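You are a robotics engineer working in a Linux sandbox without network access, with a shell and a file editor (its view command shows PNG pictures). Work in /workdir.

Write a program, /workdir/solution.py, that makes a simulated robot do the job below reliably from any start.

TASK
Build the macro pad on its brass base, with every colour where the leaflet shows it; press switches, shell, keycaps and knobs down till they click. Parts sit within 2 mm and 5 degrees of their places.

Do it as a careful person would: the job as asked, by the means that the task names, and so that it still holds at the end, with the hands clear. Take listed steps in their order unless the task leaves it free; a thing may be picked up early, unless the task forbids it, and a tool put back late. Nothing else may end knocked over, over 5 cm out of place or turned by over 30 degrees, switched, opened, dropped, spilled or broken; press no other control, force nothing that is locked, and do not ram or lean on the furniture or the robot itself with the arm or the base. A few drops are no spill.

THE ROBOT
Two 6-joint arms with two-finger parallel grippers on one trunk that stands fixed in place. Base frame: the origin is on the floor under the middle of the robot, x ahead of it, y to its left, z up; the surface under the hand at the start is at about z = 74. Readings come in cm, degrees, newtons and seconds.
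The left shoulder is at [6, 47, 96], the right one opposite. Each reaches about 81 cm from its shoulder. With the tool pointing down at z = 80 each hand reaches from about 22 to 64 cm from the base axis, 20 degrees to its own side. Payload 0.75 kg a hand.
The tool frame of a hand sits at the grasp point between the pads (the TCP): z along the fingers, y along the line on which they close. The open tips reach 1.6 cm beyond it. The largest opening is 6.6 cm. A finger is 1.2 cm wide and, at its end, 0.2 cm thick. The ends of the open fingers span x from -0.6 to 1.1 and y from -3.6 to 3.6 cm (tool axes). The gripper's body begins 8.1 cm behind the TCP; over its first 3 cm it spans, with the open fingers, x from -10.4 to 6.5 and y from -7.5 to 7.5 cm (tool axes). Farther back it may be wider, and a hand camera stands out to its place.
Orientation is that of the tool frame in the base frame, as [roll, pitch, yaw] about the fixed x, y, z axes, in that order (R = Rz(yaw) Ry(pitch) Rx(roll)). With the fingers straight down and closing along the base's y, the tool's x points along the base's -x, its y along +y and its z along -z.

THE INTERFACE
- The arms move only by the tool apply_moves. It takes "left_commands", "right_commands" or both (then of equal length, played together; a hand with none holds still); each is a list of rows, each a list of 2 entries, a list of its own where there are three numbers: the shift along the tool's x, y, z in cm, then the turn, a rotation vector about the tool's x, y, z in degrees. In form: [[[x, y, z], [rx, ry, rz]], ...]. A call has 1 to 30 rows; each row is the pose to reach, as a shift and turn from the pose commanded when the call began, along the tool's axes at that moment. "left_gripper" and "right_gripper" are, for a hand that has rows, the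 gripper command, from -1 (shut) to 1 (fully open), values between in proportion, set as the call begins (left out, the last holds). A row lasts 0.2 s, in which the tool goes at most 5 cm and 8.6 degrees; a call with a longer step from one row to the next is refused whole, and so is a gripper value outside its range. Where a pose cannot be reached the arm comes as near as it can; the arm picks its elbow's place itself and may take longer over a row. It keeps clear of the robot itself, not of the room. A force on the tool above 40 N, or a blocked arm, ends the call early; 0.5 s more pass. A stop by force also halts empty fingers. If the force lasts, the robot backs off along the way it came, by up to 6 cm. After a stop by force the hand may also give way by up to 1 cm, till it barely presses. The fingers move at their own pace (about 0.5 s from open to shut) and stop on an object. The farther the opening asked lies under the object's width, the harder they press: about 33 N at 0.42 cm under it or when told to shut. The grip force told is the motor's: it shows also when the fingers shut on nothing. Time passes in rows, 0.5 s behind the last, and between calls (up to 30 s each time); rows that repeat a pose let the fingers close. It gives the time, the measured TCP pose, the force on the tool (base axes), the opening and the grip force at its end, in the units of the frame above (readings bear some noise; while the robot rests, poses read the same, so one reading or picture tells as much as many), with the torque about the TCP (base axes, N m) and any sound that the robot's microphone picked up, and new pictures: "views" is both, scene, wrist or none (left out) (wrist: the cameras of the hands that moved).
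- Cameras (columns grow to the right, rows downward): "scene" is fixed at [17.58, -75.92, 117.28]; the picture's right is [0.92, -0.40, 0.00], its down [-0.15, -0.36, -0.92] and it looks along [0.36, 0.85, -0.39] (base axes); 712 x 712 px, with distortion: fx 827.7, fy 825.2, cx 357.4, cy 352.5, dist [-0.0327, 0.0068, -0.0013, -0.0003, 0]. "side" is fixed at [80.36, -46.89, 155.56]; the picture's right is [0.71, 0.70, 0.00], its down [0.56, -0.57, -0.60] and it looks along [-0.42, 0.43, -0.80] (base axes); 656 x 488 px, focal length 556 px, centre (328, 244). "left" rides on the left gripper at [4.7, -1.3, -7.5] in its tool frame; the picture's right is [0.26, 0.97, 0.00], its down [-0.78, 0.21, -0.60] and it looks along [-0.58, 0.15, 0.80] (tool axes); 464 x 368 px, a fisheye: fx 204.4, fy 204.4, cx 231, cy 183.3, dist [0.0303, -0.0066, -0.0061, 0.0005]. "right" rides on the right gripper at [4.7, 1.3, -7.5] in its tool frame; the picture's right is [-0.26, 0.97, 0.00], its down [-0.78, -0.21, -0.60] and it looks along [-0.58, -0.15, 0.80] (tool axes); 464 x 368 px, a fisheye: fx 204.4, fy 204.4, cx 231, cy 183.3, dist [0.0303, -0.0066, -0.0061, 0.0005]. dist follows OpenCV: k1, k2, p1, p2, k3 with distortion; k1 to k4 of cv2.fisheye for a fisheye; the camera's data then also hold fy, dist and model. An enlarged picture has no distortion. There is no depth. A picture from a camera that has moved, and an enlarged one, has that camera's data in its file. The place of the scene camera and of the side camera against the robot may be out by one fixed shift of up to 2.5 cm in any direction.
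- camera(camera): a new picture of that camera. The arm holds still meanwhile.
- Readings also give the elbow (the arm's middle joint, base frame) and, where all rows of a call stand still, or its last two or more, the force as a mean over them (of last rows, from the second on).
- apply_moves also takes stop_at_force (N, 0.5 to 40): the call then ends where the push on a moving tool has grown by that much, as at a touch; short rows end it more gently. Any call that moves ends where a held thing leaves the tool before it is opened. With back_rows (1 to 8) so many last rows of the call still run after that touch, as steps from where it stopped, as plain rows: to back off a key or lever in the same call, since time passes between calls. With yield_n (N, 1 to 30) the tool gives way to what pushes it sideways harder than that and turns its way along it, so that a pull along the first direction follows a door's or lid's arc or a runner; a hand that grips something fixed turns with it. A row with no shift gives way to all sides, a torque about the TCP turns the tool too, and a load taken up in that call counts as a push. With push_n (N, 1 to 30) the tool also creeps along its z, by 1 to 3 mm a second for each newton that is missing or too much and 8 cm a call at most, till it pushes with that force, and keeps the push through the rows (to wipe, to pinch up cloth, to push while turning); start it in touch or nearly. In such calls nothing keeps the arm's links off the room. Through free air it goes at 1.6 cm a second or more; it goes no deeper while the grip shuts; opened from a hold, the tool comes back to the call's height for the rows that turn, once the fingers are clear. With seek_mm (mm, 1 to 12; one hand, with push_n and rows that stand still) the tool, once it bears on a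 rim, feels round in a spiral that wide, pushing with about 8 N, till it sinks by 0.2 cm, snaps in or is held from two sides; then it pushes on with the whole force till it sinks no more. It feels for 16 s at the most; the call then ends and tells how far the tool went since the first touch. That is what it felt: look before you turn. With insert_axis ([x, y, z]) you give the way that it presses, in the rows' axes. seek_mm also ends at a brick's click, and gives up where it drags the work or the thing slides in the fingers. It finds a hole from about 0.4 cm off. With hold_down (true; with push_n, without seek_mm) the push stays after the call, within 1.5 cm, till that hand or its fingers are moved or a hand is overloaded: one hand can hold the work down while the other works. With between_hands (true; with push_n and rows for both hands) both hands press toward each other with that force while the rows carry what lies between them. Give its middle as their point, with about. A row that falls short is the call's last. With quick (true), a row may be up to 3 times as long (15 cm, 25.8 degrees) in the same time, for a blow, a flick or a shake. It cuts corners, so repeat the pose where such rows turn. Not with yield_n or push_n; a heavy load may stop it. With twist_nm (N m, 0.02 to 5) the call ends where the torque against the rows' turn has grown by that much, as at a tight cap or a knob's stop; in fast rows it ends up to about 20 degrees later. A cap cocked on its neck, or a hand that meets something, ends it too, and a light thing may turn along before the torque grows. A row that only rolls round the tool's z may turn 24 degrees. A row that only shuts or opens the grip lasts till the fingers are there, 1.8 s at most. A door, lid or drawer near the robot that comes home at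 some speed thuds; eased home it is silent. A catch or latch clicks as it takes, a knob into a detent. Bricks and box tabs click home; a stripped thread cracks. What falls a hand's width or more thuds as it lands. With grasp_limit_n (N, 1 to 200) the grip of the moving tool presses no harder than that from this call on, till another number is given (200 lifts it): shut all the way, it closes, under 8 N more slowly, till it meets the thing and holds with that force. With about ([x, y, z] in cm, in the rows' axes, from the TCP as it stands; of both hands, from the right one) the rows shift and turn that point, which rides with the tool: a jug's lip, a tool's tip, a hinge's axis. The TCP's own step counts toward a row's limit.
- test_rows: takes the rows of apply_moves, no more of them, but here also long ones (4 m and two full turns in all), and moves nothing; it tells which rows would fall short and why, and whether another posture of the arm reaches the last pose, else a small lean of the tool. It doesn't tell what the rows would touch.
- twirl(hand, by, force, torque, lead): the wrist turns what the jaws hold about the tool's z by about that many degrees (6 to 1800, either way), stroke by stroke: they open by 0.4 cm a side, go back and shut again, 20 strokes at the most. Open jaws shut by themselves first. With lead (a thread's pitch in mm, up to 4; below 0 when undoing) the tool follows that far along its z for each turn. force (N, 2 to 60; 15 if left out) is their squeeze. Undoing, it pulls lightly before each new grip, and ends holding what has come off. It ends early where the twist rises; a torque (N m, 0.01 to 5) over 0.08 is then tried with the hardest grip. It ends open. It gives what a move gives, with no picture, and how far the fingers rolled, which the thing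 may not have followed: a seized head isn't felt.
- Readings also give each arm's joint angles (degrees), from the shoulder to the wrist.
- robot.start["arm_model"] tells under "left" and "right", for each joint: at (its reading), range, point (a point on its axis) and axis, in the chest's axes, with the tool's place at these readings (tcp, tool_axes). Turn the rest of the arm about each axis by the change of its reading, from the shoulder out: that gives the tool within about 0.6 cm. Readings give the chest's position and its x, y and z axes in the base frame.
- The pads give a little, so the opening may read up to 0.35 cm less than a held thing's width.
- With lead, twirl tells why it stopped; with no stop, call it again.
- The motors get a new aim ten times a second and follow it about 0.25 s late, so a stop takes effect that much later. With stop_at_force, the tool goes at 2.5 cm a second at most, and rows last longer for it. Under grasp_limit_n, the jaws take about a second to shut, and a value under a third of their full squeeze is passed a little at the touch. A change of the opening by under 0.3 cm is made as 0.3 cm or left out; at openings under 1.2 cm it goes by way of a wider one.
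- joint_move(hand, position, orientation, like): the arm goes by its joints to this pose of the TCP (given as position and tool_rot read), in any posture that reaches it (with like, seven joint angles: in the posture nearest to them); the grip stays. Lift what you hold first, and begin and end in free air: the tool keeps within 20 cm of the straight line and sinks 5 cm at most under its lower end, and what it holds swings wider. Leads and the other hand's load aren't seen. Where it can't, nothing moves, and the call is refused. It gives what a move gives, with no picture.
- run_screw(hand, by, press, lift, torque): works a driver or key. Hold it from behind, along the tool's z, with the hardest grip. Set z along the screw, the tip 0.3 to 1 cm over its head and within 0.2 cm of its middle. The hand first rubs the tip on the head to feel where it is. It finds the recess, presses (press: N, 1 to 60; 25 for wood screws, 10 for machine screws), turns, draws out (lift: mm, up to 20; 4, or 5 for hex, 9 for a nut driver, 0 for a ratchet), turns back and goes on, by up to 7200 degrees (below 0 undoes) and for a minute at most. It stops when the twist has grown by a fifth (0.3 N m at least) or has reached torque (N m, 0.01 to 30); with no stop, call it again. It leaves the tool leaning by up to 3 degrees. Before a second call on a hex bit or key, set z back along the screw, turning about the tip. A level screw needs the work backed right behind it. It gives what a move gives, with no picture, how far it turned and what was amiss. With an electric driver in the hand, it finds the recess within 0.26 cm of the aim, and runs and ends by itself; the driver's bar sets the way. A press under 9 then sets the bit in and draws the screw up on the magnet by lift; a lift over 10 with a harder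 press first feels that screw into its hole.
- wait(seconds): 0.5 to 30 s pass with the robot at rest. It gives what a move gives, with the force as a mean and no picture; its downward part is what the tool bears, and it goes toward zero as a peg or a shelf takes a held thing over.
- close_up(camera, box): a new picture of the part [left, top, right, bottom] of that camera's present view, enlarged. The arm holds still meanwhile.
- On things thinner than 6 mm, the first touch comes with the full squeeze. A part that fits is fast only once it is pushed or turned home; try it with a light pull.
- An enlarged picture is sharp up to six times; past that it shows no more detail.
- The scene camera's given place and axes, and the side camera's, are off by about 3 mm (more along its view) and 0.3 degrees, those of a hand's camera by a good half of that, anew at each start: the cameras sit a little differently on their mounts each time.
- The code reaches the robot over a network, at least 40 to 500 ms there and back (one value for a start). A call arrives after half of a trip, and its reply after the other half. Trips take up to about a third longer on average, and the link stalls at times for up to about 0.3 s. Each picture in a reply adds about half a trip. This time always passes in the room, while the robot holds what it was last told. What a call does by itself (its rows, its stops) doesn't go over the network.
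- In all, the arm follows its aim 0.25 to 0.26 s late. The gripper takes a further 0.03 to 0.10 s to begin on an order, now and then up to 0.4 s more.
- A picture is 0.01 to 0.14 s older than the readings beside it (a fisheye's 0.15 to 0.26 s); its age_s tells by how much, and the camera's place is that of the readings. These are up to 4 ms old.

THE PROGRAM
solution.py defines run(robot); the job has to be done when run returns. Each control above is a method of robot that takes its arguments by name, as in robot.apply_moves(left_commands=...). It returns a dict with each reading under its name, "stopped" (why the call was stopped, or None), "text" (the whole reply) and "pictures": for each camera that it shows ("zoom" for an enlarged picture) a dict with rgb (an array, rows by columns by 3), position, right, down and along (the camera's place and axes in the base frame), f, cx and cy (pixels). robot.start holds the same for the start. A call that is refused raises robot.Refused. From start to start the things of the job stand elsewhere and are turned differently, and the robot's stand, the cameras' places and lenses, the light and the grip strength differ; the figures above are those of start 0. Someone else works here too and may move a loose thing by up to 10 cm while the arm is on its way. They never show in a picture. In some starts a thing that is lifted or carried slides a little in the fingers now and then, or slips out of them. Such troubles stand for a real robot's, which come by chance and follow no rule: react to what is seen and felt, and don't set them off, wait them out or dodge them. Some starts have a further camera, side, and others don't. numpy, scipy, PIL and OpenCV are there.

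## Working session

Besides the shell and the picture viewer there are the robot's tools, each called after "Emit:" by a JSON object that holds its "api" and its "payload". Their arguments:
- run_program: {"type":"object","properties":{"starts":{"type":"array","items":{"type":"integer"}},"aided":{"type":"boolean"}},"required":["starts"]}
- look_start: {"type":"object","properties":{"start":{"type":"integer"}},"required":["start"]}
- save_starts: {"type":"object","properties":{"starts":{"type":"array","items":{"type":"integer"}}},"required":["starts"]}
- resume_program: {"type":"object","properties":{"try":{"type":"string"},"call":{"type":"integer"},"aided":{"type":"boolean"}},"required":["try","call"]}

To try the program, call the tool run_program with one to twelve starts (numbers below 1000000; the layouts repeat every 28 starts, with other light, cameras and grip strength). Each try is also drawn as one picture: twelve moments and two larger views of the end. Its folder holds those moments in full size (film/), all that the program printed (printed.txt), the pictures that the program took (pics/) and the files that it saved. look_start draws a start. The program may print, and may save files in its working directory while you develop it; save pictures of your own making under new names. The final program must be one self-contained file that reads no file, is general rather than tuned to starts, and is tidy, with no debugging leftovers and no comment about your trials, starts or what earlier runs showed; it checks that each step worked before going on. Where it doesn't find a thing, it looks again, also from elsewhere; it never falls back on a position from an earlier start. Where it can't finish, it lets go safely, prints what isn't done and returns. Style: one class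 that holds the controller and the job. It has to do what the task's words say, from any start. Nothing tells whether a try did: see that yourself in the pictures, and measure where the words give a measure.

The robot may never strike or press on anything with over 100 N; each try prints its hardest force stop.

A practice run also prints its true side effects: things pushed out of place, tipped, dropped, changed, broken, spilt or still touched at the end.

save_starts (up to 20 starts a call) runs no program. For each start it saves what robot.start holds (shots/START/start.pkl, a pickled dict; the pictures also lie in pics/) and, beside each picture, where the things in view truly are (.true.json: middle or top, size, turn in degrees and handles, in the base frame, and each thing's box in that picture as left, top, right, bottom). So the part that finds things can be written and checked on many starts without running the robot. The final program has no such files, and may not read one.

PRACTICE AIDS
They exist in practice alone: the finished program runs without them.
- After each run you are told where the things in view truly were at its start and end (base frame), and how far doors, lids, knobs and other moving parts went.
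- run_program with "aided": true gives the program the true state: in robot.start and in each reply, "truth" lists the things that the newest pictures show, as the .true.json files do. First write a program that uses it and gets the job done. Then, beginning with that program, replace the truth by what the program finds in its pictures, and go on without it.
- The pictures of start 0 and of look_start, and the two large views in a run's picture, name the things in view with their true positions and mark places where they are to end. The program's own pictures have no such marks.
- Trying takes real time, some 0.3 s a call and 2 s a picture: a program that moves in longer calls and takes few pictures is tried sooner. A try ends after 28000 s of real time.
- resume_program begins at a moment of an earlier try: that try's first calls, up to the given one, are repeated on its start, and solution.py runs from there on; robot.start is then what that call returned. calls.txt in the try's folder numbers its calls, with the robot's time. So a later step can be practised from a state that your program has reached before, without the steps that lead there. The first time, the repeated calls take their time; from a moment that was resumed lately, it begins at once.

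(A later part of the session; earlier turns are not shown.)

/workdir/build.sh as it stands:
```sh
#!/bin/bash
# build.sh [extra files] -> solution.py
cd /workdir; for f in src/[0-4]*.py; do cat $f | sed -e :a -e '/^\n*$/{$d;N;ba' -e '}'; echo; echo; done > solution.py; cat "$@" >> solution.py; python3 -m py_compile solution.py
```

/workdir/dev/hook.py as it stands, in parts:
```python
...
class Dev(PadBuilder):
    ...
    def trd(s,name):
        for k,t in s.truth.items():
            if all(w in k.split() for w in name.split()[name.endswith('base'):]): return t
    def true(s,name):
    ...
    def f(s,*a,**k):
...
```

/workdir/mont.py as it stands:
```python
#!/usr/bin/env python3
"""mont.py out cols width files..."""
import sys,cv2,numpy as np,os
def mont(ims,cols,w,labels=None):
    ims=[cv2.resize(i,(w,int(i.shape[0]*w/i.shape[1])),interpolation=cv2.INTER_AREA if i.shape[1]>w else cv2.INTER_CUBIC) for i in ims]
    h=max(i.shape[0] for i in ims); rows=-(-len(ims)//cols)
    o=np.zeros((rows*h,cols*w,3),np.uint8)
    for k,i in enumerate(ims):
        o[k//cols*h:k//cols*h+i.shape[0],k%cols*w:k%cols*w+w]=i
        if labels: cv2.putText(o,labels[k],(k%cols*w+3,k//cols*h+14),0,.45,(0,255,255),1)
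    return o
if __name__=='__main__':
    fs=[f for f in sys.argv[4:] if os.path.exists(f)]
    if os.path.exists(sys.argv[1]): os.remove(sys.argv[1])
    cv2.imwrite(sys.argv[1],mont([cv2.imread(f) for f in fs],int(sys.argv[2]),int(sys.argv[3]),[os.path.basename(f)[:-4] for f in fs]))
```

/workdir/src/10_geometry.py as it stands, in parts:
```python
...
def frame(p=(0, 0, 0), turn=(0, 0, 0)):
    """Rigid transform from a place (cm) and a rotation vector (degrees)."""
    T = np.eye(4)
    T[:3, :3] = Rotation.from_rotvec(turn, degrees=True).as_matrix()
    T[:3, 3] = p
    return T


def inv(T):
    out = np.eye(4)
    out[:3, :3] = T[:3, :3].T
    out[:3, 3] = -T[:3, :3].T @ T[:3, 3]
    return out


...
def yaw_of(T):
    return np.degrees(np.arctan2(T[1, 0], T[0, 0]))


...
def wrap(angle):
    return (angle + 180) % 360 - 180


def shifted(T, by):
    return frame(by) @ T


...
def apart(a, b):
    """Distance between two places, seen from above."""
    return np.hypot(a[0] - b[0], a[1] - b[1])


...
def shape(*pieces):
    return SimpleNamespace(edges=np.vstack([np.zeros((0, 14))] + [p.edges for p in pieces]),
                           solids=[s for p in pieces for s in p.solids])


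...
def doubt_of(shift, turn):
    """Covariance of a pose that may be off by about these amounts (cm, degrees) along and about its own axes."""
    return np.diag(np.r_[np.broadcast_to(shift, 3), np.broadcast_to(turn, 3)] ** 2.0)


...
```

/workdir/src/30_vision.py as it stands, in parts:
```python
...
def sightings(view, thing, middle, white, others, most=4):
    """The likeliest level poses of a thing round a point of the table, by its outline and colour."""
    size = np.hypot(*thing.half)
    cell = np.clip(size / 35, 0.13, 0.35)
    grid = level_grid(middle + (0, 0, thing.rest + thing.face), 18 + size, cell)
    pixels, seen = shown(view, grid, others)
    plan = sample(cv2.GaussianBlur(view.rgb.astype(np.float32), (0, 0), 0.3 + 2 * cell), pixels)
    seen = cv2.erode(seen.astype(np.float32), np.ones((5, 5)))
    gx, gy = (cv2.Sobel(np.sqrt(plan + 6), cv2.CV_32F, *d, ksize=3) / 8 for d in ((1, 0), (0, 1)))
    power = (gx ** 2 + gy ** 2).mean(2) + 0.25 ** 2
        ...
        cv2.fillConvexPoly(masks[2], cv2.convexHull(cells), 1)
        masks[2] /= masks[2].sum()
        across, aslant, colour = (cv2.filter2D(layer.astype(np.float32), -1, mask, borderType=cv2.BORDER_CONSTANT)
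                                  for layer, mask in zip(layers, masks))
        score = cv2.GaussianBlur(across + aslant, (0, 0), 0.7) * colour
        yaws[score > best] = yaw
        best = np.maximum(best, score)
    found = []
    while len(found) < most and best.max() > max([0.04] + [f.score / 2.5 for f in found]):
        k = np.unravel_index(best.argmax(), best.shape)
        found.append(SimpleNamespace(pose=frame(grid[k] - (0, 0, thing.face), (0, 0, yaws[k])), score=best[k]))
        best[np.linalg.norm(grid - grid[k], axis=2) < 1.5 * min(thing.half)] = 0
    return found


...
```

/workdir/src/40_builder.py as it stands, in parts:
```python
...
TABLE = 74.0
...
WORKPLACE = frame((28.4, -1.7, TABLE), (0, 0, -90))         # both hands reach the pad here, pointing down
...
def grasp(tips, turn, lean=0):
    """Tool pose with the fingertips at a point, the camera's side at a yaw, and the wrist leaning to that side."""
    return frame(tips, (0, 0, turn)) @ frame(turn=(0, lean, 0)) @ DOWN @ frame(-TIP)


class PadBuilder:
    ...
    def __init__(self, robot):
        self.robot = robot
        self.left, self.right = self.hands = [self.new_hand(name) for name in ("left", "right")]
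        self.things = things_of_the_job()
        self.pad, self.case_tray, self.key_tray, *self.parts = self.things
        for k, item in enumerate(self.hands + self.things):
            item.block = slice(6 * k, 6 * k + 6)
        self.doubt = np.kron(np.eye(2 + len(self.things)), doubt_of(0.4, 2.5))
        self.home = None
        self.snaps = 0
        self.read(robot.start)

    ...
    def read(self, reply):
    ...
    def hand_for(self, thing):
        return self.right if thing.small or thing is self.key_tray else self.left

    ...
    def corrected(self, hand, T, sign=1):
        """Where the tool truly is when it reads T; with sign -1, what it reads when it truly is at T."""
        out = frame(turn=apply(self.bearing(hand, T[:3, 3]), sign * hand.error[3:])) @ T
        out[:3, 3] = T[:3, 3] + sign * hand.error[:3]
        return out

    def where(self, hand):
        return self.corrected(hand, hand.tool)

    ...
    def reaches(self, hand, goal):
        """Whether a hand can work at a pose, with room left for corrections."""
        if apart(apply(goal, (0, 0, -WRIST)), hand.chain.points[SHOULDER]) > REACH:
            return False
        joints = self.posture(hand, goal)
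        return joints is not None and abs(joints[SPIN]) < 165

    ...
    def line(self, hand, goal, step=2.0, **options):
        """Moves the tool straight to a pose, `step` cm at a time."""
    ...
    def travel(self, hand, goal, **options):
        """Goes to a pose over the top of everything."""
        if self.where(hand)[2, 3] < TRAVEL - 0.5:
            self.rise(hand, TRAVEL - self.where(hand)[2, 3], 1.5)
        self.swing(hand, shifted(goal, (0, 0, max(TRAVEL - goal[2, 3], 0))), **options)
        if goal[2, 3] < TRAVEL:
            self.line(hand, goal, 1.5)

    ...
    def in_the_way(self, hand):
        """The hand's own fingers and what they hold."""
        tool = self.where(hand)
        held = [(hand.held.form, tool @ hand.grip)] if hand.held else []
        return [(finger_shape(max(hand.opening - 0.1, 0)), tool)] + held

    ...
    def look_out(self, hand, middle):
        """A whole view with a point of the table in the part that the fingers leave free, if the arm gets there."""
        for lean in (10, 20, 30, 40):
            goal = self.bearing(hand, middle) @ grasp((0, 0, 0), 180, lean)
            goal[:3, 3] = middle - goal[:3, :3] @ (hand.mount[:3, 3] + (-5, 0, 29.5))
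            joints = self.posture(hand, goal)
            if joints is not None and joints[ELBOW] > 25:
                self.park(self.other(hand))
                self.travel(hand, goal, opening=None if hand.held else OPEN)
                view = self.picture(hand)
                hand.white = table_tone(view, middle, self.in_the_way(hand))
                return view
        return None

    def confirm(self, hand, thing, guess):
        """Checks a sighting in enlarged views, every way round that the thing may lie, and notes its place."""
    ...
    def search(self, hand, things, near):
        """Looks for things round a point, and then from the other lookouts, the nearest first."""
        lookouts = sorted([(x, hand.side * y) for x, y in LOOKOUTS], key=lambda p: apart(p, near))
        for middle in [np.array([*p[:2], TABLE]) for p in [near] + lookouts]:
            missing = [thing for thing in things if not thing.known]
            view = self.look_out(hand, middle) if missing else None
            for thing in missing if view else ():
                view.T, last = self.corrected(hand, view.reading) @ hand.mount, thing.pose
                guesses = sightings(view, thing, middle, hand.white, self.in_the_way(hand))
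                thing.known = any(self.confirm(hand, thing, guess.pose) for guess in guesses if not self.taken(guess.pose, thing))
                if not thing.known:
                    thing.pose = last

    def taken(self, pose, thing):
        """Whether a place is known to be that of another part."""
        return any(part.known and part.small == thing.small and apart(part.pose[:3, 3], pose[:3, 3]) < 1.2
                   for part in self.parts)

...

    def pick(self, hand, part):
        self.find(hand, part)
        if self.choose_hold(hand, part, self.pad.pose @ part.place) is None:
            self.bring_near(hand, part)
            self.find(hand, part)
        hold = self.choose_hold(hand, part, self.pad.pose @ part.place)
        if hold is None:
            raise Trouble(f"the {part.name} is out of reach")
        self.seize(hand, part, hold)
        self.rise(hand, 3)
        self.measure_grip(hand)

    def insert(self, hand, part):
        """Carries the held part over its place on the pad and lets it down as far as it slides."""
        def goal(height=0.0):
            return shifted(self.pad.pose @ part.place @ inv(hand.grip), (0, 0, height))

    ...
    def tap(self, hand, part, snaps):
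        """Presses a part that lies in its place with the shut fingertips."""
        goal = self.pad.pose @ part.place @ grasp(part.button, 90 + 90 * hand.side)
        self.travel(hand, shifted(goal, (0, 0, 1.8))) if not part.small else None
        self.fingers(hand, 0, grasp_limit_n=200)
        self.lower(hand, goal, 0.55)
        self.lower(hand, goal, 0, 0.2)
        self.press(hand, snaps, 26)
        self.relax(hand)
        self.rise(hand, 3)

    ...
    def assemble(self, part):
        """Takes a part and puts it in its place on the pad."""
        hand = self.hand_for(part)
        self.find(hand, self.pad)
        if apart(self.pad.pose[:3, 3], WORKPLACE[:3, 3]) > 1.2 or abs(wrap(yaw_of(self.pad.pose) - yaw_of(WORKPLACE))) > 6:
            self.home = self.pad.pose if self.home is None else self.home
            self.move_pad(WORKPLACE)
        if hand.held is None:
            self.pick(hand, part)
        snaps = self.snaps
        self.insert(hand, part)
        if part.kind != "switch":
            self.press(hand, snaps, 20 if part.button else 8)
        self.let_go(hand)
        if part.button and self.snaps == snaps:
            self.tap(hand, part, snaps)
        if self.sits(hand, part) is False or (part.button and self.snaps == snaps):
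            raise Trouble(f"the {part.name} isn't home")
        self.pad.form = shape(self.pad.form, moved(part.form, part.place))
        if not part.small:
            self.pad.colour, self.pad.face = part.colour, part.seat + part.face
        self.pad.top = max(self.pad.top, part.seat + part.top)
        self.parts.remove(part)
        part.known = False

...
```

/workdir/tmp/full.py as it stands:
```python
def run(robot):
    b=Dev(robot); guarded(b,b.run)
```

```bash
cd /workdir && python3 - <<'E'
s=open('src/40_builder.py').read()
a=s.index("        for middle in [np.array([*p[:2], TABLE])"); b=s.index("    def taken(")
s=s[:a]+'''        for middle in [np.array([*p[:2], TABLE]) for p in [near] + lookouts]:
            missing = [thing for thing in things if not thing.known]
            view = self.look_out(hand, middle) if missing else None
            if view is None:
                continue
            seen = [(score, thing, inv(view.T) @ pose) for thing in missing
                    for score, pose in sightings(view, thing, middle, hand.white, self.in_the_way(hand))]
            for _, thing, pose in sorted(seen, key=lambda sighting: -sighting[0]):
                pose, last = self.corrected(hand, view.reading) @ hand.mount @ pose, thing.pose
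                if not thing.known and not self.taken(pose, thing):
                    thing.known = self.confirm(hand, thing, pose)
                    thing.pose = thing.pose if thing.known else last

'''+s[b:]
s=s.replace("(-5, 0, 29.5)","(-4, 0, 32)").replace("doubt_of(0.4, 2.5))","doubt_of(0.4, 3))")
s=s.replace('''        if apart(self.pad.pose[:3, 3], WORKPLACE[:3, 3]) > 1.2 or abs(wrap(yaw_of(self.pad.pose) - yaw_of(WORKPLACE))) > 6:
''','''        if not all(self.reaches(self.hand_for(each), self.over(each, (0, 0, each.tips))) for each in self.parts):
''')
s=s.replace('''    def pick(self, hand, part):''','''    def over(self, part, tips):
        """Tool pose with the fingertips at a point of a part that is in its place."""
        return self.pad.pose @ part.place @ grasp(tips, 90 + 90 * self.hand_for(part).side)

    def pick(self, hand, part):''')
s=s.replace('''        goal = self.pad.pose @ part.place @ grasp(part.button, 90 + 90 * hand.side)
        self.travel(hand, shifted(goal, (0, 0, 1.8))) if not part.small else None
''','''        goal = self.over(part, part.button)
        if apart(self.where(hand)[:3, 3], goal[:3, 3]) > 0.5:
            self.line(hand, shifted(goal, (0, 0, 2)), 0.6)
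''')
open('src/40_builder.py','w').write(s)
s=open('src/30_vision.py').read()
s=s.replace("max([0.04] + [f.score / 2.5 for f in found])","max([0.1] + [score / 2.5 for score, _ in found])")
s=s.replace("found.append(SimpleNamespace(pose=frame(grid[k] - (0, 0, thing.face), (0, 0, yaws[k])), score=best[k]))","found.append((best[k], frame(grid[k] - (0, 0, thing.face), (0, 0, yaws[k]))))")
s=s.replace("The likeliest level poses of a thing round a point of the table, by its outline and colour.","Scores and level poses of the likeliest places of a thing round a point of the table, by outline and colour.")
open('src/30_vision.py','w').write(s)
E
./build.sh dev/hook.py tmp/full.py
```

```text
(no output)
```

Emit:
{"api": "run_program", "payload": {"starts": [117,122], "aided": true}}

```text
start 117: the program ran to its end; ended at 198 s after 102 calls; force stops 0; side effects: none; picture: runs/032_start117/film.png
truly, at the start (base frame, cm): green pad board middle [60.0, 31.5, 76.4], turned -90.0 degrees; silver pad plate middle [68.1, 31.5, 75.4], turned -90.0 degrees; cream pad shell middle [51.9, 31.5, 76.0], turned -90.0 degrees; teal pad switch middle [61.8, -26.0, 75.8], turned -87.0 degrees; orange pad switch middle [61.2, -13.4, 75.8], turned -87.0 degrees; purple pad switch middle [62.0, -30.2, 75.8], turned -87.0 degrees; pink pad switch middle [61.4, -17.6, 75.8], turned -87.0 degrees; white pad switch middle [61.6, -21.8, 75.8], turned -87.0 degrees; red pad keycap middle [56.4, -17.6, 75.0], turned -87.0 degrees; yellow pad keycap middle [57.0, -30.8, 75.0], turned -87.0 degrees; green pad keycap middle [56.6, -22.0, 75.0], turned -87.0 degrees; blue pad keycap middle [56.2, -13.2, 75.0], turned -87.0 degrees; grey pad keycap middle [56.8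, -26.4, 75.0], turned -87.0 degrees; gold pad knob middle [51.8, -25.7, 75.1], turned -87.0 degrees; silver pad knob middle [51.4, -18.7, 75.1], turned -87.0 degrees; black key parts tray middle [56.6, -22.0, 74.7], turned -87.0 degrees
truly, at the end (base frame, cm): green pad board middle [60.0, 31.5, 76.4], turned -90.0 degrees; silver pad plate middle [68.1, 31.5, 75.4], turned -90.0 degrees; cream pad shell middle [51.9, 31.5, 76.0], turned -90.0 degrees; teal pad switch middle [61.8, -26.0, 75.8], turned -87.0 degrees; orange pad switch middle [61.2, -13.4, 75.8], turned -87.0 degrees; purple pad switch middle [62.0, -30.2, 75.8], turned -87.0 degrees; pink pad switch middle [61.4, -17.6, 75.8], turned -87.0 degrees; white pad switch middle [61.6, -21.8, 75.8], turned -87.0 degrees; red pad keycap middle [56.4, -17.6, 75.0], turned -87.0 degrees; yellow pad keycap middle [57.0, -30.8, 75.0], turned -87.0 degrees; green pad keycap middle [56.6, -22.0, 75.0], turned -87.0 degrees; blue pad keycap middle [56.2, -13.2, 75.0], turned -87.0 degrees; grey pad keycap middle [56.8, -26.4, 75.0], turned -87.0 degrees; gold pad knob middle [51.8, -25.7, 75.1], turned -87.0 degrees; silver pad knob middle [51.4, -18.7, 75.1], turned -87.0 degrees; brass pad base middle [54.0, 5.0, 75.1], turned -90.0 degrees
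the brass base isn't where it was; trying again
the brass base isn't where it was; trying again
the brass base isn't where it was; trying again
the brass base isn't where it was; trying again
the brass base isn't where it was; trying again
the brass base isn't where it was; giving up
 try: r=inner(s,*a,**k)
           ~~~~~^^^^^^^^^^
  File "solution.py", line 1146, in seize
    self.insist(hand, thing)
    ~~~~~~~~~~~^^^^^^^^^^^^^
  File "solution.py", line 1013, in insist
    raise Trouble(f"the {thing.name} isn't where it was")
RuntimeError: the brass base isn't where it was

start 122: the program ran to its end; ended at 1266 s after 856 calls; force stops 0; side effects: none; picture: runs/032_start122/film.png
truly, at the start (base frame, cm): green pad board middle [55.0, 21.5, 76.4], turned -90.0 degrees; silver pad plate middle [63.1, 21.5, 75.4], turned -90.0 degrees; cream pad shell middle [45.6, 20.9, 76.1], turned -112.0 degrees; teal pad switch middle [56.1, -35.8, 75.8], turned -91.0 degrees; orange pad switch middle [56.4, -23.2, 75.8], turned -91.0 degrees; purple pad switch middle [56.1, -40.0, 75.8], turned -91.0 degrees; pink pad switch middle [56.3, -27.4, 75.8], turned -91.0 degrees; white pad switch middle [56.2, -31.6, 75.8], turned -91.0 degrees; red pad keycap middle [51.3, -27.1, 75.0], turned -91.0 degrees; yellow pad keycap middle [51.0, -40.3, 75.0], turned -91.0 degrees; green pad keycap middle [51.2, -31.5, 75.0], turned -91.0 degrees; blue pad keycap middle [51.4, -22.7, 75.0], turned -91.0 degrees; grey pad keycap middle [51.1, -35.9, 75.0], turned -91.0 degrees; gold pad knob middle [46.2, -34.8, 75.1], turned -91.0 degrees; silver pad knob middle [46.3, -27.8, 75.1], turned -91.0 degrees; brass pad base middle [49.0, -5.0, 75.1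], turned -90.0 degrees
truly, at the end (base frame, cm): green pad board middle [46.9, -4.3, 76.7], turned -89.0 degrees; silver pad plate middle [46.9, -4.3, 76.0], turned -89.0 degrees; cream pad shell middle [46.9, -4.3, 75.9], turned -88.0 degrees; teal pad switch middle [46.8, 2.1, 76.3], turned -89.0 degrees; orange pad switch middle [46.8, 0.2, 76.3], turned -89.0 degrees; purple pad switch middle [46.9, -1.7, 76.3], turned -89.0 degrees; pink pad switch middle [46.9, -3.6, 76.3], turned -89.0 degrees; white pad switch middle [47.0, -5.5, 76.3], turned -89.0 degrees; red pad keycap middle [46.8, 2.1, 77.3], turned -89.0 degrees; yellow pad keycap middle [46.8, 0.2, 77.3], turned -89.0 degrees; green pad keycap middle [46.9, -1.7, 77.3], turned -89.0 degrees; blue pad keycap middle [46.9, -3.6, 77.3], turned -89.0 degrees; grey pad keycap middle [47.0, -5.5, 77.3], turned -89.0 degrees; gold pad knob middle [47.0, -8.2, 77.6], turned -89.0 degrees; silver pad knob middle [47.1, -11.0, 77.6], turned -89.0 degrees; black key parts tray middle [50.5, -31.5, 74.7], turned -92.0 degrees
the pink switch doesn't slide into its place; trying again
the red keycap isn't where it was; trying again
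the black case tray isn't where it was; trying again
```

```bash
cd /workdir; sed -n '/== assemble/,$p' runs/032_start117/log.txt | cut -c1-170 | head -12; grep -E "==|TROUBLE|MOVED|SITS|SOUND|STOPPED|END|> (haul|drag|tap)| NO" runs/032_start122/log.txt | cut -c1-170 | awk '!/confirm/ || NR>8'
```

```text
== assemble green board: call 38 t 48
[38] > assemble green board
  [38] > drag left brass base
    [38] > seize left brass base hold [ -7.    0.    0.5  -0.  -26.  180. ] cost 0.08
      [43] v23 measure brass base [ 53.55   4.46  74.32  -1.39  -0.23 -95.7 ] d [-0.3   0.48  0.3  -1.39 -0.22  0.08] 0.45 n1096 1.3s NO
      [43] TROUBLE in seize: the brass base isn't where it was
[43] > recover left
[47] > recover right
== assemble green board: call 47 t 85
[47] > assemble green board
  [47] > look_out left [53.85  3.98 74.  ]
  [50] v24 confirm brass base [ 53.71   4.45  74.3    0.32  -0.44 -95.76] d [-0.14  0.2   0.3   0.33 -0.44 -0.88] 0.73 n502 0.1s 
== assemble green board: call 38 t 36
  [38] > drag right brass base
      SITS True [ 0.   0.  -1.5  0. ] 0
== assemble silver plate: call 109 t 146
  [109] > haul black case tray [-7.5  0.   0. ]
    [109] > drag left black case tray
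   MOVED 128 silver pad plate [63.1, 21.5, 75.4] -90.0 -> [55.8, 21.5, 75.4] -90.0 tilt 0 [75.2, 75.7]
   MOVED 128 cream pad shell [45.6, 20.9, 76.1] -112.0 -> [38.3, 20.9, 76.1] -112.0 tilt 1 [75.2, 77.0]
      SITS True [ 0.    0.   -1.46  0.  ] 0
== assemble teal switch: call 181 t 240
  [221] > tap right teal switch
   SOUND 228 heard: snap
      SITS True [-0.01  0.08 -1.76  0.  ] 0
== assemble orange switch: call 232 t 321
  [268] > tap right orange switch
   SOUND 279 heard: snap
      SITS True [-0.01 -0.06 -1.76  0.  ] 0
== assemble purple switch: call 283 t 396
  [320] > tap right purple switch
   SOUND 332 heard: snap
      SITS True [-0.01 -0.09 -1.76  0.  ] 0
== assemble pink switch: call 336 t 479
    [366] TROUBLE in insert: the pink switch doesn't slide into its place
== assemble pink switch: call 369 t 529
  [388] > tap right pink switch
   SOUND 398 heard: snap
      SITS True [ 0.09 -0.02 -1.76  0.  ] 0
== assemble white switch: call 402 t 572
  [438] > tap right white switch
   SOUND 446 heard: snap
      SITS True [ 0.08 -0.05 -1.76  0.  ] 0
== assemble cream shell: call 450 t 646
    [477] v106 measure brass base [ 29.54  -2.6   74.     0.04   0.03 -91.77] d [0. 0. 0. 0. 0. 0.] 0.00 n0 0.0s NO
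   SOUND 491 heard: snap
      SITS True [ 0.   0.  -1.4  0. ] 0
== assemble red keycap: call 496 t 710
    [501] v109 measure red keycap [ 51.06 -27.27  74.63  -0.2   -0.19 -91.08] d [-0.12  0.04 -0.05  0.05  0.04  0.33] 0.25 n199 0.3s NO
    [501] TROUBLE in seize: the red keycap isn't where it was
== assemble red keycap: call 505 t 733
   SOUND 543 heard: snap
      SITS True [ 0.09  0.08 -1.46  0.  ] 0
== assemble yellow keycap: call 548 t 795
   SOUND 583 heard: snap
      SITS True [ 0.09  0.05 -1.46  0.  ] 0
== assemble green keycap: call 588 t 858
   SOUND 619 heard: snap
      SITS True [ 0.09  0.01 -1.46  0.  ] 0
== assemble blue keycap: call 624 t 912
   SOUND 661 heard: snap
      SITS True [ 0.08  0.08 -1.46  0.  ] 0
== assemble grey keycap: call 666 t 975
   SOUND 702 heard: snap
      SITS True [ 0.08  0.05 -1.46  0.  ] 0
== assemble gold knob: call 707 t 1037
   SOUND 740 heard: snap
      SITS True [ 0.    0.04 -1.48  0.  ] 0
== assemble silver knob: call 745 t 1092
   SOUND 782 heard: snap
      SITS True [ 0.    0.03 -1.48 -1.  ] 0
== put_back black case tray: call 787 t 1153
  [787] > haul black case tray [ 7.27 -0.1  -0.01]
    [787] > drag left black case tray
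        [800] v175 measure black case tray [ 47.95  21.64  74.06   0.36   0.02 -90.07] d [ 0.   -0.02  0.06  0.36  0.03 -0.24] 0.54 n183 0.3s NO
        [800] TROUBLE in seize: the black case tray isn't where it was
== put_back black case tray: call 804 t 1181
  [804] > haul black case tray [ 7.27 -0.13 -0.01]
    [808] v177 confirm black case tray [47.71 22.14 73.92 -0.24 -0.08 -0.72] d [-0.59  0.84 -0.08 -0.24 -0.07  1.38] 0.49 n304 0.1s NO
    [808] > drag left black case tray
== put_back black key tray: call 828 t 1212
== put_back brass base: call 828 t 1212
  [828] > drag right brass base
   MOVED 848 green pad board [29.6, -2.7, 76.7] -92.0 -> [31.9, -4.7, 76.7] -90.0 tilt 0 [75.5, 77.9]
   MOVED 848 silver pad plate [29.6, -2.7, 76.0] -92.0 -> [31.9, -4.7, 76.0] -90.0 tilt 0 [75.7, 76.2]
   MOVED 848 cream pad shell [29.5, -2.6, 75.9] -92.0 -> [31.9, -4.7, 75.9] -90.0 tilt 0 [75.2, 76.7]
   MOVED 848 teal pad switch [29.8, 3.7, 76.3] -92.0 -> [32.0, 1.7, 76.3] -90.0 tilt 0 [75.4, 77.2]
   MOVED 848 orange pad switch [29.7, 1.8, 76.3] -92.0 -> [32.0, -0.2, 76.3] -90.0 tilt 0 [75.4, 77.2]
   MOVED 848 purple pad switch [29.6, -0.1, 76.3] -92.0 -> [31.9, -2.1, 76.3] -90.0 tilt 0 [75.4, 77.2]
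   MOVED 848 pink pad switch [29.6, -2.0, 76.3] -92.0 -> [31.9, -4.1, 76.3] -90.0 tilt 0 [75.4, 77.2]
   MOVED 848 white pad switch [29.5, -3.9, 76.3] -92.0 -> [31.9, -6.0, 76.3] -90.0 tilt 0 [75.4, 77.2]
   MOVED 848 red pad keycap [29.8, 3.7, 77.3] -92.0 -> [32.0, 1.7, 77.3] -90.0 tilt 0 [76.8, 77.9]
   MOVED 848 yellow pad keycap [29.7, 1.8, 77.3] -92.0 -> [32.0, -0.2, 77.3] -90.0 tilt 0 [76.8, 77.9]
   MOVED 848 green pad keycap [29.6, -0.1, 77.3] -92.0 -> [31.9, -2.1, 77.3] -90.0 tilt 0 [76.8, 77.9]
   MOVED 848 blue pad keycap [29.6, -2.0, 77.3] -92.0 -> [31.9, -4.1, 77.3] -91.0 tilt 0 [76.8, 77.9]
   MOVED 848 grey pad keycap [29.5, -3.9, 77.3] -92.0 -> [31.9, -6.0, 77.3] -90.0 tilt 0 [76.8, 77.9]
   MOVED 848 gold pad knob [29.4, -6.6, 77.6] -92.0 -> [31.9, -8.6, 77.6] -90.0 tilt 0 [76.9, 78.4]
   MOVED 848 silver pad knob [29.3, -9.4, 77.6] -93.0 -> [31.9, -11.4, 77.6] -91.0 tilt 0 [76.9, 78.4]
   MOVED 849 green pad board [31.9, -4.7, 76.7] -90.0 -> [47.0, -4.3, 76.8] -89.0 tilt 1 [75.6, 78.0]
   MOVED 849 silver pad plate [31.9, -4.7, 76.0] -90.0 -> [46.9, -4.3, 76.0] -89.0 tilt 1 [75.7, 76.3]
   MOVED 849 cream pad shell [31.9, -4.7, 75.9] -90.0 -> [46.9, -4.3, 76.0] -88.0 tilt 1 [75.2, 76.8]
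   MOVED 849 teal pad switch [32.0, 1.7, 76.3] -90.0 -> [46.8, 2.1, 76.4] -89.0 tilt 1 [75.4, 77.3]
   MOVED 849 orange pad switch [32.0, -0.2, 76.3] -90.0 -> [46.8, 0.2, 76.4] -89.0 tilt 1 [75.4, 77.3]
   MOVED 849 purple pad switch [31.9, -2.1, 76.3] -90.0 -> [46.9, -1.7, 76.4] -89.0 tilt 1 [75.4, 77.3]
   MOVED 849 pink pad switch [31.9, -4.1, 76.3] -90.0 -> [46.9, -3.6, 76.4] -89.0 tilt 1 [75.4, 77.3]
   MOVED 849 white pad switch [31.9, -6.0, 76.3] -90.0 -> [47.0, -5.5, 76.4] -89.0 tilt 1 [75.4, 77.3]
   MOVED 849 red pad keycap [32.0, 1.7, 77.3] -90.0 -> [46.8, 2.1, 77.4] -89.0 tilt 1 [76.8, 78.0]
   MOVED 849 yellow pad keycap [32.0, -0.2, 77.3] -90.0 -> [46.9, 0.2, 77.4] -89.0 tilt 1 [76.8, 78.0]
   MOVED 849 green pad keycap [31.9, -2.1, 77.3] -90.0 -> [46.9, -1.7, 77.4] -89.0 tilt 1 [76.8, 78.0]
   MOVED 849 blue pad keycap [31.9, -4.1, 77.3] -91.0 -> [46.9, -3.6, 77.4] -89.0 tilt 1 [76.8, 78.0]
   MOVED 849 grey pad keycap [31.9, -6.0, 77.3] -90.0 -> [47.0, -5.5, 77.4] -89.0 tilt 1 [76.8, 78.0]
   MOVED 849 gold pad knob [31.9, -8.6, 77.6] -90.0 -> [47.1, -8.2, 77.7] -89.0 tilt 1 [76.9, 78.4]
   MOVED 849 silver pad knob [31.9, -11.4, 77.6] -91.0 -> [47.1, -11.0, 77.7] -89.0 tilt 1 [76.9, 78.4]
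END 856 t 1265.8 pics 254 cpu 88.104223944
```

View /workdir/runs/032_start122/film.png

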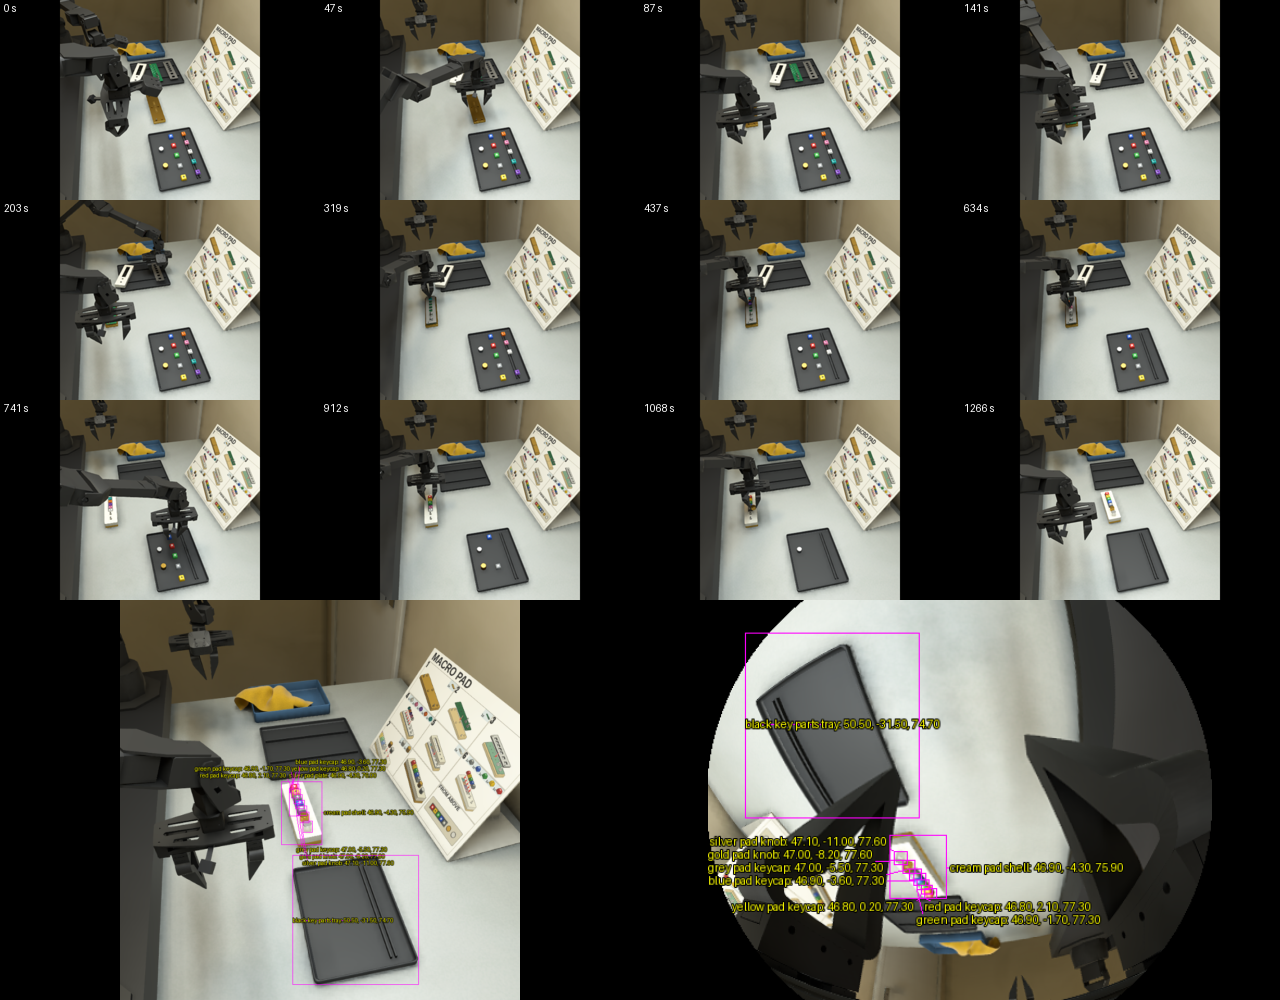

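```bash
cd /workdir && sed -i "s/name.split()\[name.endswith('base'):\]/name.split()/" dev/hook.py && python3 - <<'E'
import cv2,sys
sys.path.insert(0,'.')
from mont import mont
ims=[]
for f in ('032_start117/v023','032_start122/v109','032_start122/v175','032_start122/v111'):
    im=cv2.imread(f'runs/{f}_m.jpg'); ims+=[im[:,k*464:(k+1)*464] for k in range(im.shape[1]//464)]
cv2.imwrite('tmp/a.png',mont(ims,4,400))
E
sed -n '/== assemble pink/,/== assemble white/p' runs/032_start122/log.txt | cut -c1-150 | grep -v " err " | head -34; grep "key parts" runs/032_start122/log.txt | head
```

```text
== assemble pink switch: call 336 t 479
[336] > assemble pink switch
  [336] > seize right pink switch hold [0.   0.   0.35 0.   0.   0.  ] cost -0.25
    [340] v78 measure pink switch [ 56.   -27.72  75.39  -0.71  -0.68 -91.84] d [-0.19 -0.06 -0.24 -0.95 -0.66 -0.7 ] 0.60 n453 0.1s 
    [343] lower 3 (np.float64(1.77), 0.2) [-0.14 -0.11  1.7  -0.8   1.7   0.06] [-2.7 -0.4  0.2] 2.8
    [344] v79 measure pink switch [ 56.2  -27.65  75.54  -0.52  -0.82 -91.58] d [ 0.01  0.01  0.   -0.08 -0.2   0.01] 0.59 n470 0.1s 
    [347] lower 3 (0, 0.08) [ 0.01 -0.03  0.07 -0.65  1.36  0.07] [-1.4 -1.   1.5] 2.8
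      grip 1.4 [-2.8 -1.2  2. ]
  [350] v80 measure_grip pink switch [ 55.96 -27.62  77.94  -1.16  -0.31 -91.45] d [-0.04  0.13 -0.06 -0.31 -0.36  0.26] 0.48 n391 0.4s 
  [350] > insert right pink switch
    [354] v81 measure_grip pink switch [ 31.55  -1.93  78.45  -0.44   0.24 -91.71] d [ 0.01  0.02 -0.05 -0.27 -0.03  0.05] 0.47 n393 0.4s 
    [356] v82 measure brass base [ 29.73  -2.64  74.08   0.16   0.53 -91.68] d [ 0.2  -0.05  0.08  0.13  0.51  0.06] 0.66 n1297 0.3s 
    [358] v83 measure_grip pink switch [ 29.63  -1.87  77.81   0.14   0.04 -91.49] d [-0.01 -0.01  0.03  0.22  0.11  0.12] 0.45 n391 0.4s 
    [360] v84 measure brass base [ 29.51  -2.6   74.02  -0.07  -0.1  -91.52] d [-0.02 -0.01  0.02 -0.1  -0.13  0.14] 0.62 n1650 0.3s 
    [363] lower 3 (0.9, 0.04) [ 0.03  0.01  0.98  0.07  0.11 -0.  ] [-0.2 -0.7  0.4] 1.4
    [366] lower 3 (0.2, 0.2, 0.5) [ 0.12 -0.05  0.51 -0.14 -0.08 -0.1 ] [-1.7 -4.5  7.9] 1.4
    [366] TROUBLE in insert: the pink switch doesn't slide into its place
[366] > recover left
[366] > recover right
== assemble pink switch: call 369 t 529
[369] > assemble pink switch
  [369] > insert right pink switch
    [372] v85 measure_grip pink switch [ 31.5   -2.02  78.5   -0.74  -0.12 -92.05] d [ 0.01  0.01 -0.03 -0.5  -0.34 -0.31] 0.48 n389 0.1s 
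    [374] v86 measure brass base [ 29.56  -2.61  73.99   0.03   0.12 -91.76] d [ 0.03 -0.02 -0.01 -0.01  0.09 -0.11] 0.64 n1296 0.2s 
    [376] v87 measure_grip pink switch [ 29.66  -1.96  77.73   0.13   0.49 -91.77] d [-0.01 -0.01  0.03  0.2   0.34  0.18] 0.45 n389 0.5s 
    [378] v88 measure brass base [ 29.51  -2.58  74.03  -0.01  -0.07 -91.53] d [-0.03  0.02  0.03 -0.05 -0.1   0.14] 0.63 n1646 0.3s 
    [382] lower 4 (0.9, 0.04) [-0.   -0.01  0.87 -0.2   0.02  0.05] [-0.4 -0.5  0.2] 1.4
    [385] lower 3 (0.2, 0.2, 0.5) [-0.08  0.04  0.28 -0.2   0.23 -0.15] [0.  0.3 1.4] 1.4
  [385] > let_go right
  [388] > tap right pink switch
    [395] lower 6 (0.55,) [-0.01  0.02  0.5  -1.02  0.6  -0.22] [ 0.4  0.7 -0.1] 0.0
    [397] lower 2 (0, 0.2) [-0.02 -0.05  0.08 -1.31  0.7  -0.12] [-1.2 -4.4  4. ] 0.0
   SOUND 398 heard: snap
    [398] bear 8 dz -0.13 [ 1.   1.8 12.8] 0.0
```

View /workdir/tmp/a.png

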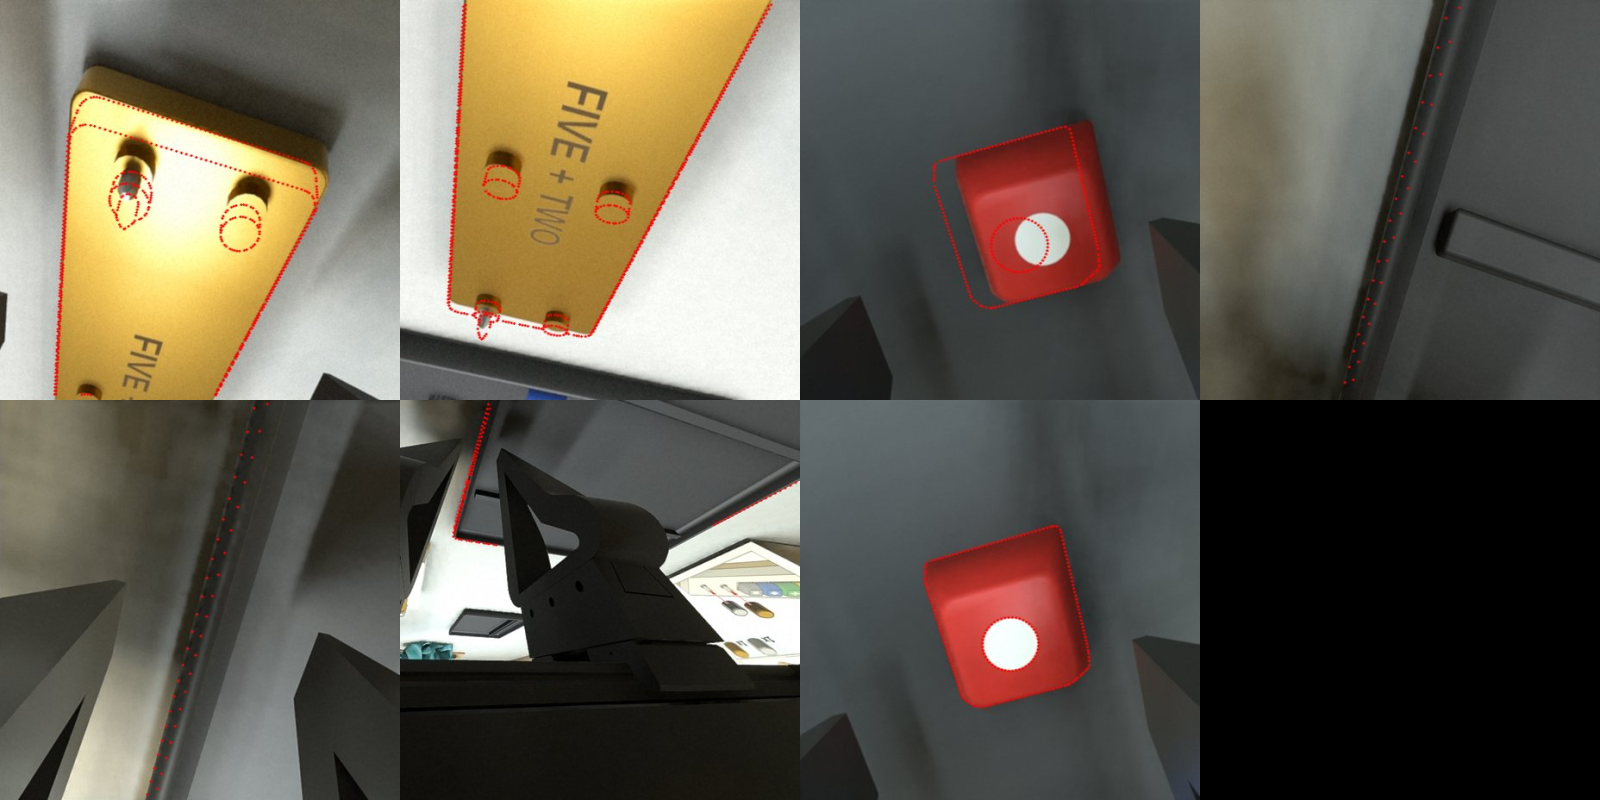

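```bash
cd /workdir && ls runs/032_start122/pics | head -8; grep -A1 -E "measure (\w+ (switch|keycap|knob|board|plate|shell))" runs/032_start122/log.txt | grep -v "^--" | paste - - | sed -E 's/ +/ /g; s/\[[0-9]+\] v[0-9]+ measure //; s/\[[^]]*\] d/d/' | cut -c1-175; grep " grip " runs/032_start122/log.txt | awk '{printf "%s ",$2}'
```

```text
000_left.json
000_left.png
000_right.json
000_right.png
000_scene.json
000_scene.png
000_side.json
000_side.png
 green board d [-0.07 0.29 -0.07 0.56 0.31 0.41] 0.77 n760 0.2s 	 err [ 0.03 -0.11 0.05 0.45] tilt 0.6/0 hand [ 0.01 -0.07 -0.12 1.03 0.47 1.89]
 green board d [ 0.02 0.02 0.01 -0.01 0.04 0.11] 0.77 n772 0.1s 	 err [ 0.04 -0.11 0.05 0.46] tilt 0.6/0 hand [ 0. -0.08 -0.13 1.09 0.45 1.86]
 silver plate d [ 0.05 -0.16 -0.06 0.31 -0.04 0.26] 0.85 n869 0.2s 	 err [-0.03 0.04 0.13 -0.06] tilt 0.7/0 hand [-0.04 0.04 -0.04 1.47 1.15 1.55]
 silver plate d [0.01 0.01 0.02 0.04 0.04 0.05] 0.85 n818 0.2s 	 err [-0.03 0.04 0.13 -0.04] tilt 0.7/0 hand [-0.05 0.04 -0.05 1.49 1.12 1.53]
 teal switch d [-0.03 -0.13 -0.12 0.41 -0.77 0.5 ] 0.54 n460 0.3s 	 err [ 0.17 -0.13 0.52 0.12] tilt 0.4/0 hand [ 0.04 -0.12 0.03 2.69 0.38 -1.06]
 teal switch d [-0.02 -0.01 0.01 -0.28 -0.12 0.05] 0.53 n470 0.1s 	 err [ 0.17 -0.13 0.52 0.15] tilt 0.2/0 hand [ 0.05 -0.12 0.02 2.77 0.44 -1.07]
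 orange switch d [-0.25 -0.03 0.08 -0.47 -0.33 0.04] 0.56 n462 0.2s 	 err [ 0.11 -0.16 0.55 0.9 ] tilt 0.6/0 hand [-0.01 -0.09 0.06 2.35 0.08 -0.55]
 orange switch d [-0.02 0.06 0. -0.26 -0.02 0.01] 0.56 n470 0.1s 	 err [ 0.11 -0.15 0.54 0.93] tilt 0.5/0 hand [ 0.01 -0.13 0.06 2.49 0.04 -0.53]
 purple switch d [-0.22 -0.19 -0.15 -0.89 -0.88 0.37] 0.54 n457 0.2s 	 err [ 0.16 -0.14 0.7 0.03] tilt 0.6/0 hand [ 0.06 -0.05 0.16 2.28 -0.08 -1.01]
 purple switch d [ 0. 0. 0.01 -0.09 -0.15 0.11] 0.49 n467 0.1s 	 err [ 0.16 -0.14 0.71 0.08] tilt 0.7/0 hand [ 0.06 -0.06 0.16 2.32 -0.05 -1.04]
 pink switch d [-0.19 -0.06 -0.24 -0.95 -0.66 -0.7 ] 0.60 n453 0.1s 	 err [ 0.19 -0.26 0.64 0.41] tilt 0.8/0 hand [ 0.13 -0.16 0.15 2.2 -0.01 -1.04]
 pink switch d [ 0.01 0.01 0. -0.08 -0.2 0.01] 0.59 n470 0.1s 	 err [ 0.2 -0.26 0.64 0.4 ] tilt 0.9/0 hand [ 0.12 -0.17 0.14 2.24 0.01 -1.05]
 white switch d [-0.29 -0.02 -0.14 -0.51 -0.38 -0.15] 0.61 n447 0.2s 	 err [ 0.32 -0.24 0.68 -0.28] tilt 1.0/0 hand [ 0.16 -0.11 0.18 2.06 -0.24 -1.1 ]
 white switch d [ 0.01 0.04 -0.02 -0.06 -0.17 0.06] 0.57 n474 0.1s 	 err [ 0.32 -0.23 0.67 -0.26] tilt 1.1/0 hand [ 0.16 -0.14 0.19 2.14 -0.25 -1.12]
 cream shell d [ 0.02 0. -0.04 0.04 0.33 0.61] 0.90 n745 0.1s 	 err [ 0.14 0.15 0.25 -0.05] tilt 0.8/1 hand [ 0.15 0.13 -0.02 1.22 0.59 1.08]
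 cream shell d [ 0. 0.01 -0. -0.05 0.03 0.09] 0.88 n737 0.1s 	 err [ 0.14 0.16 0.25 -0.04] tilt 0.8/1 hand [ 0.15 0.12 -0.02 1.25 0.6 1.04]
 red keycap d [-0.12 0.04 -0.05 0.05 0.04 0.33] 0.25 n199 0.3s NO	 [501] TROUBLE in seize: the red keycap isn't where it was
 red keycap d [-0.04 0.02 -0.06 -0.73 -0.25 0.79] 0.84 n200 0.2s 	 err [ 0.05 -0.12 0.2 0.51] tilt 0.4/0 hand [-0.01 -0.13 0.02 2.57 0.07 -1.51]
 red keycap d [-0. 0.01 -0. -0.09 0.02 0.18] 0.81 n204 0.1s 	 err [ 0.05 -0.11 0.2 0.58] tilt 0.4/0 hand [-0. -0.13 0.02 2.63 0.05 -1.55]
 yellow keycap d [-0.41 0.01 0.01 0.44 -0.11 0.89] 0.84 n213 0.2s 	 err [ 0.54 -0.18 0.25 -0.21] tilt 0.7/0 hand [ 0.37 -0.13 0.08 2.57 -0.12 -1.59]
 yellow keycap d [0. 0. 0.08 0.11 0.07 0.2 ] 0.83 n220 0.1s 	 err [ 0.54 -0.17 0.26 -0.12] tilt 0.7/0 hand [ 0.37 -0.12 0.04 2.56 -0.15 -1.64]
 green keycap d [-0.38 0.06 0.16 -0.03 -0.55 0.65] 0.80 n223 0.2s 	 err [ 0.41 -0.18 0.27 0.43] tilt 0.5/0 hand [ 0.36 -0.15 0.05 2.45 0.04 -1.73]
 green keycap d [ 0.01 0. -0.04 -0.03 -0.05 0.13] 0.78 n230 0.1s 	 err [ 0.41 -0.18 0.26 0.48] tilt 0.5/0 hand [ 0.35 -0.16 0.07 2.45 0.02 -1.77]
 blue keycap d [-0.28 0.16 -0.14 -0.32 -0.22 -0.09] 0.84 n199 0.2s 	 err [ 0.39 -0.22 0.32 0.27] tilt 0.7/0 hand [ 0.29 -0.22 0.12 2.48 -0.03 -1.59]
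 blue keycap d [-0.07 -0.02 -0.12 0. 0.01 0.02] 0.82 n206 0.1s 	 err [ 0.38 -0.2 0.3 0.32] tilt 0.7/0 hand [ 0.33 -0.19 0.18 2.47 0.09 -1.55]
 grey keycap d [-0.29 -0.14 0.02 -3.06 -0.54 -1.16] 0.65 n200 0.1s 	 err [ 0.4 -0.08 0.32 0.28] tilt 1.4/0 hand [ 0.3 -0.1 0.09 3.54 -0.17 -1.25]
 grey keycap d [ 0.03 -0.01 -0.01 -0.35 -0.16 0.02] 0.70 n204 0.1s 	 err [ 0.41 -0.07 0.31 0.28] tilt 1.2/0 hand [ 0.29 -0.09 0.1 3.61 -0.19 -1.27]
 gold knob d [-0.22 0.16 -0.1 0.42 0.83 -0. ] 0.61 n306 0.1s 	 err [ 0.35 -0.11 0.1 1.06] tilt 0.7/0 hand [ 0.21 -0.25 0.11 2.48 -0.23 -1.57]
 gold knob d [-0.03 -0.01 0.06 0.08 0.06 -0. ] 0.59 n320 0.1s 	 err [ 0.34 -0.1 0.11 1.06] tilt 0.6/0 hand [ 0.23 -0.24 0.08 2.47 -0.2 -1.56]
 silver knob d [-0.28 0.07 -0.01 -0.13 0.21 -0. ] 0.56 n309 0.1s 	 err [ 0.41 -0.06 -0.04 1.07] tilt 0.3/0 hand [ 0.25 -0.21 0.01 2.57 -0.09 -1.53]
 silver knob d [-0.02 0.02 0.04 0.01 0.05 -0. ] 0.56 n319 0.1s 	 err [ 0.41 -0.06 -0.03 1.07] tilt 0.3/0 hand [ 0.26 -0.22 -0.01 2.61 -0.09 -1.53]
5.16 4.08 0.56 4.08 1.48 1.48 1.48 1.4 1.48 5.12 1.72 1.72 1.68 1.72 1.72 1.8 1.8 0.24 5.16 
```

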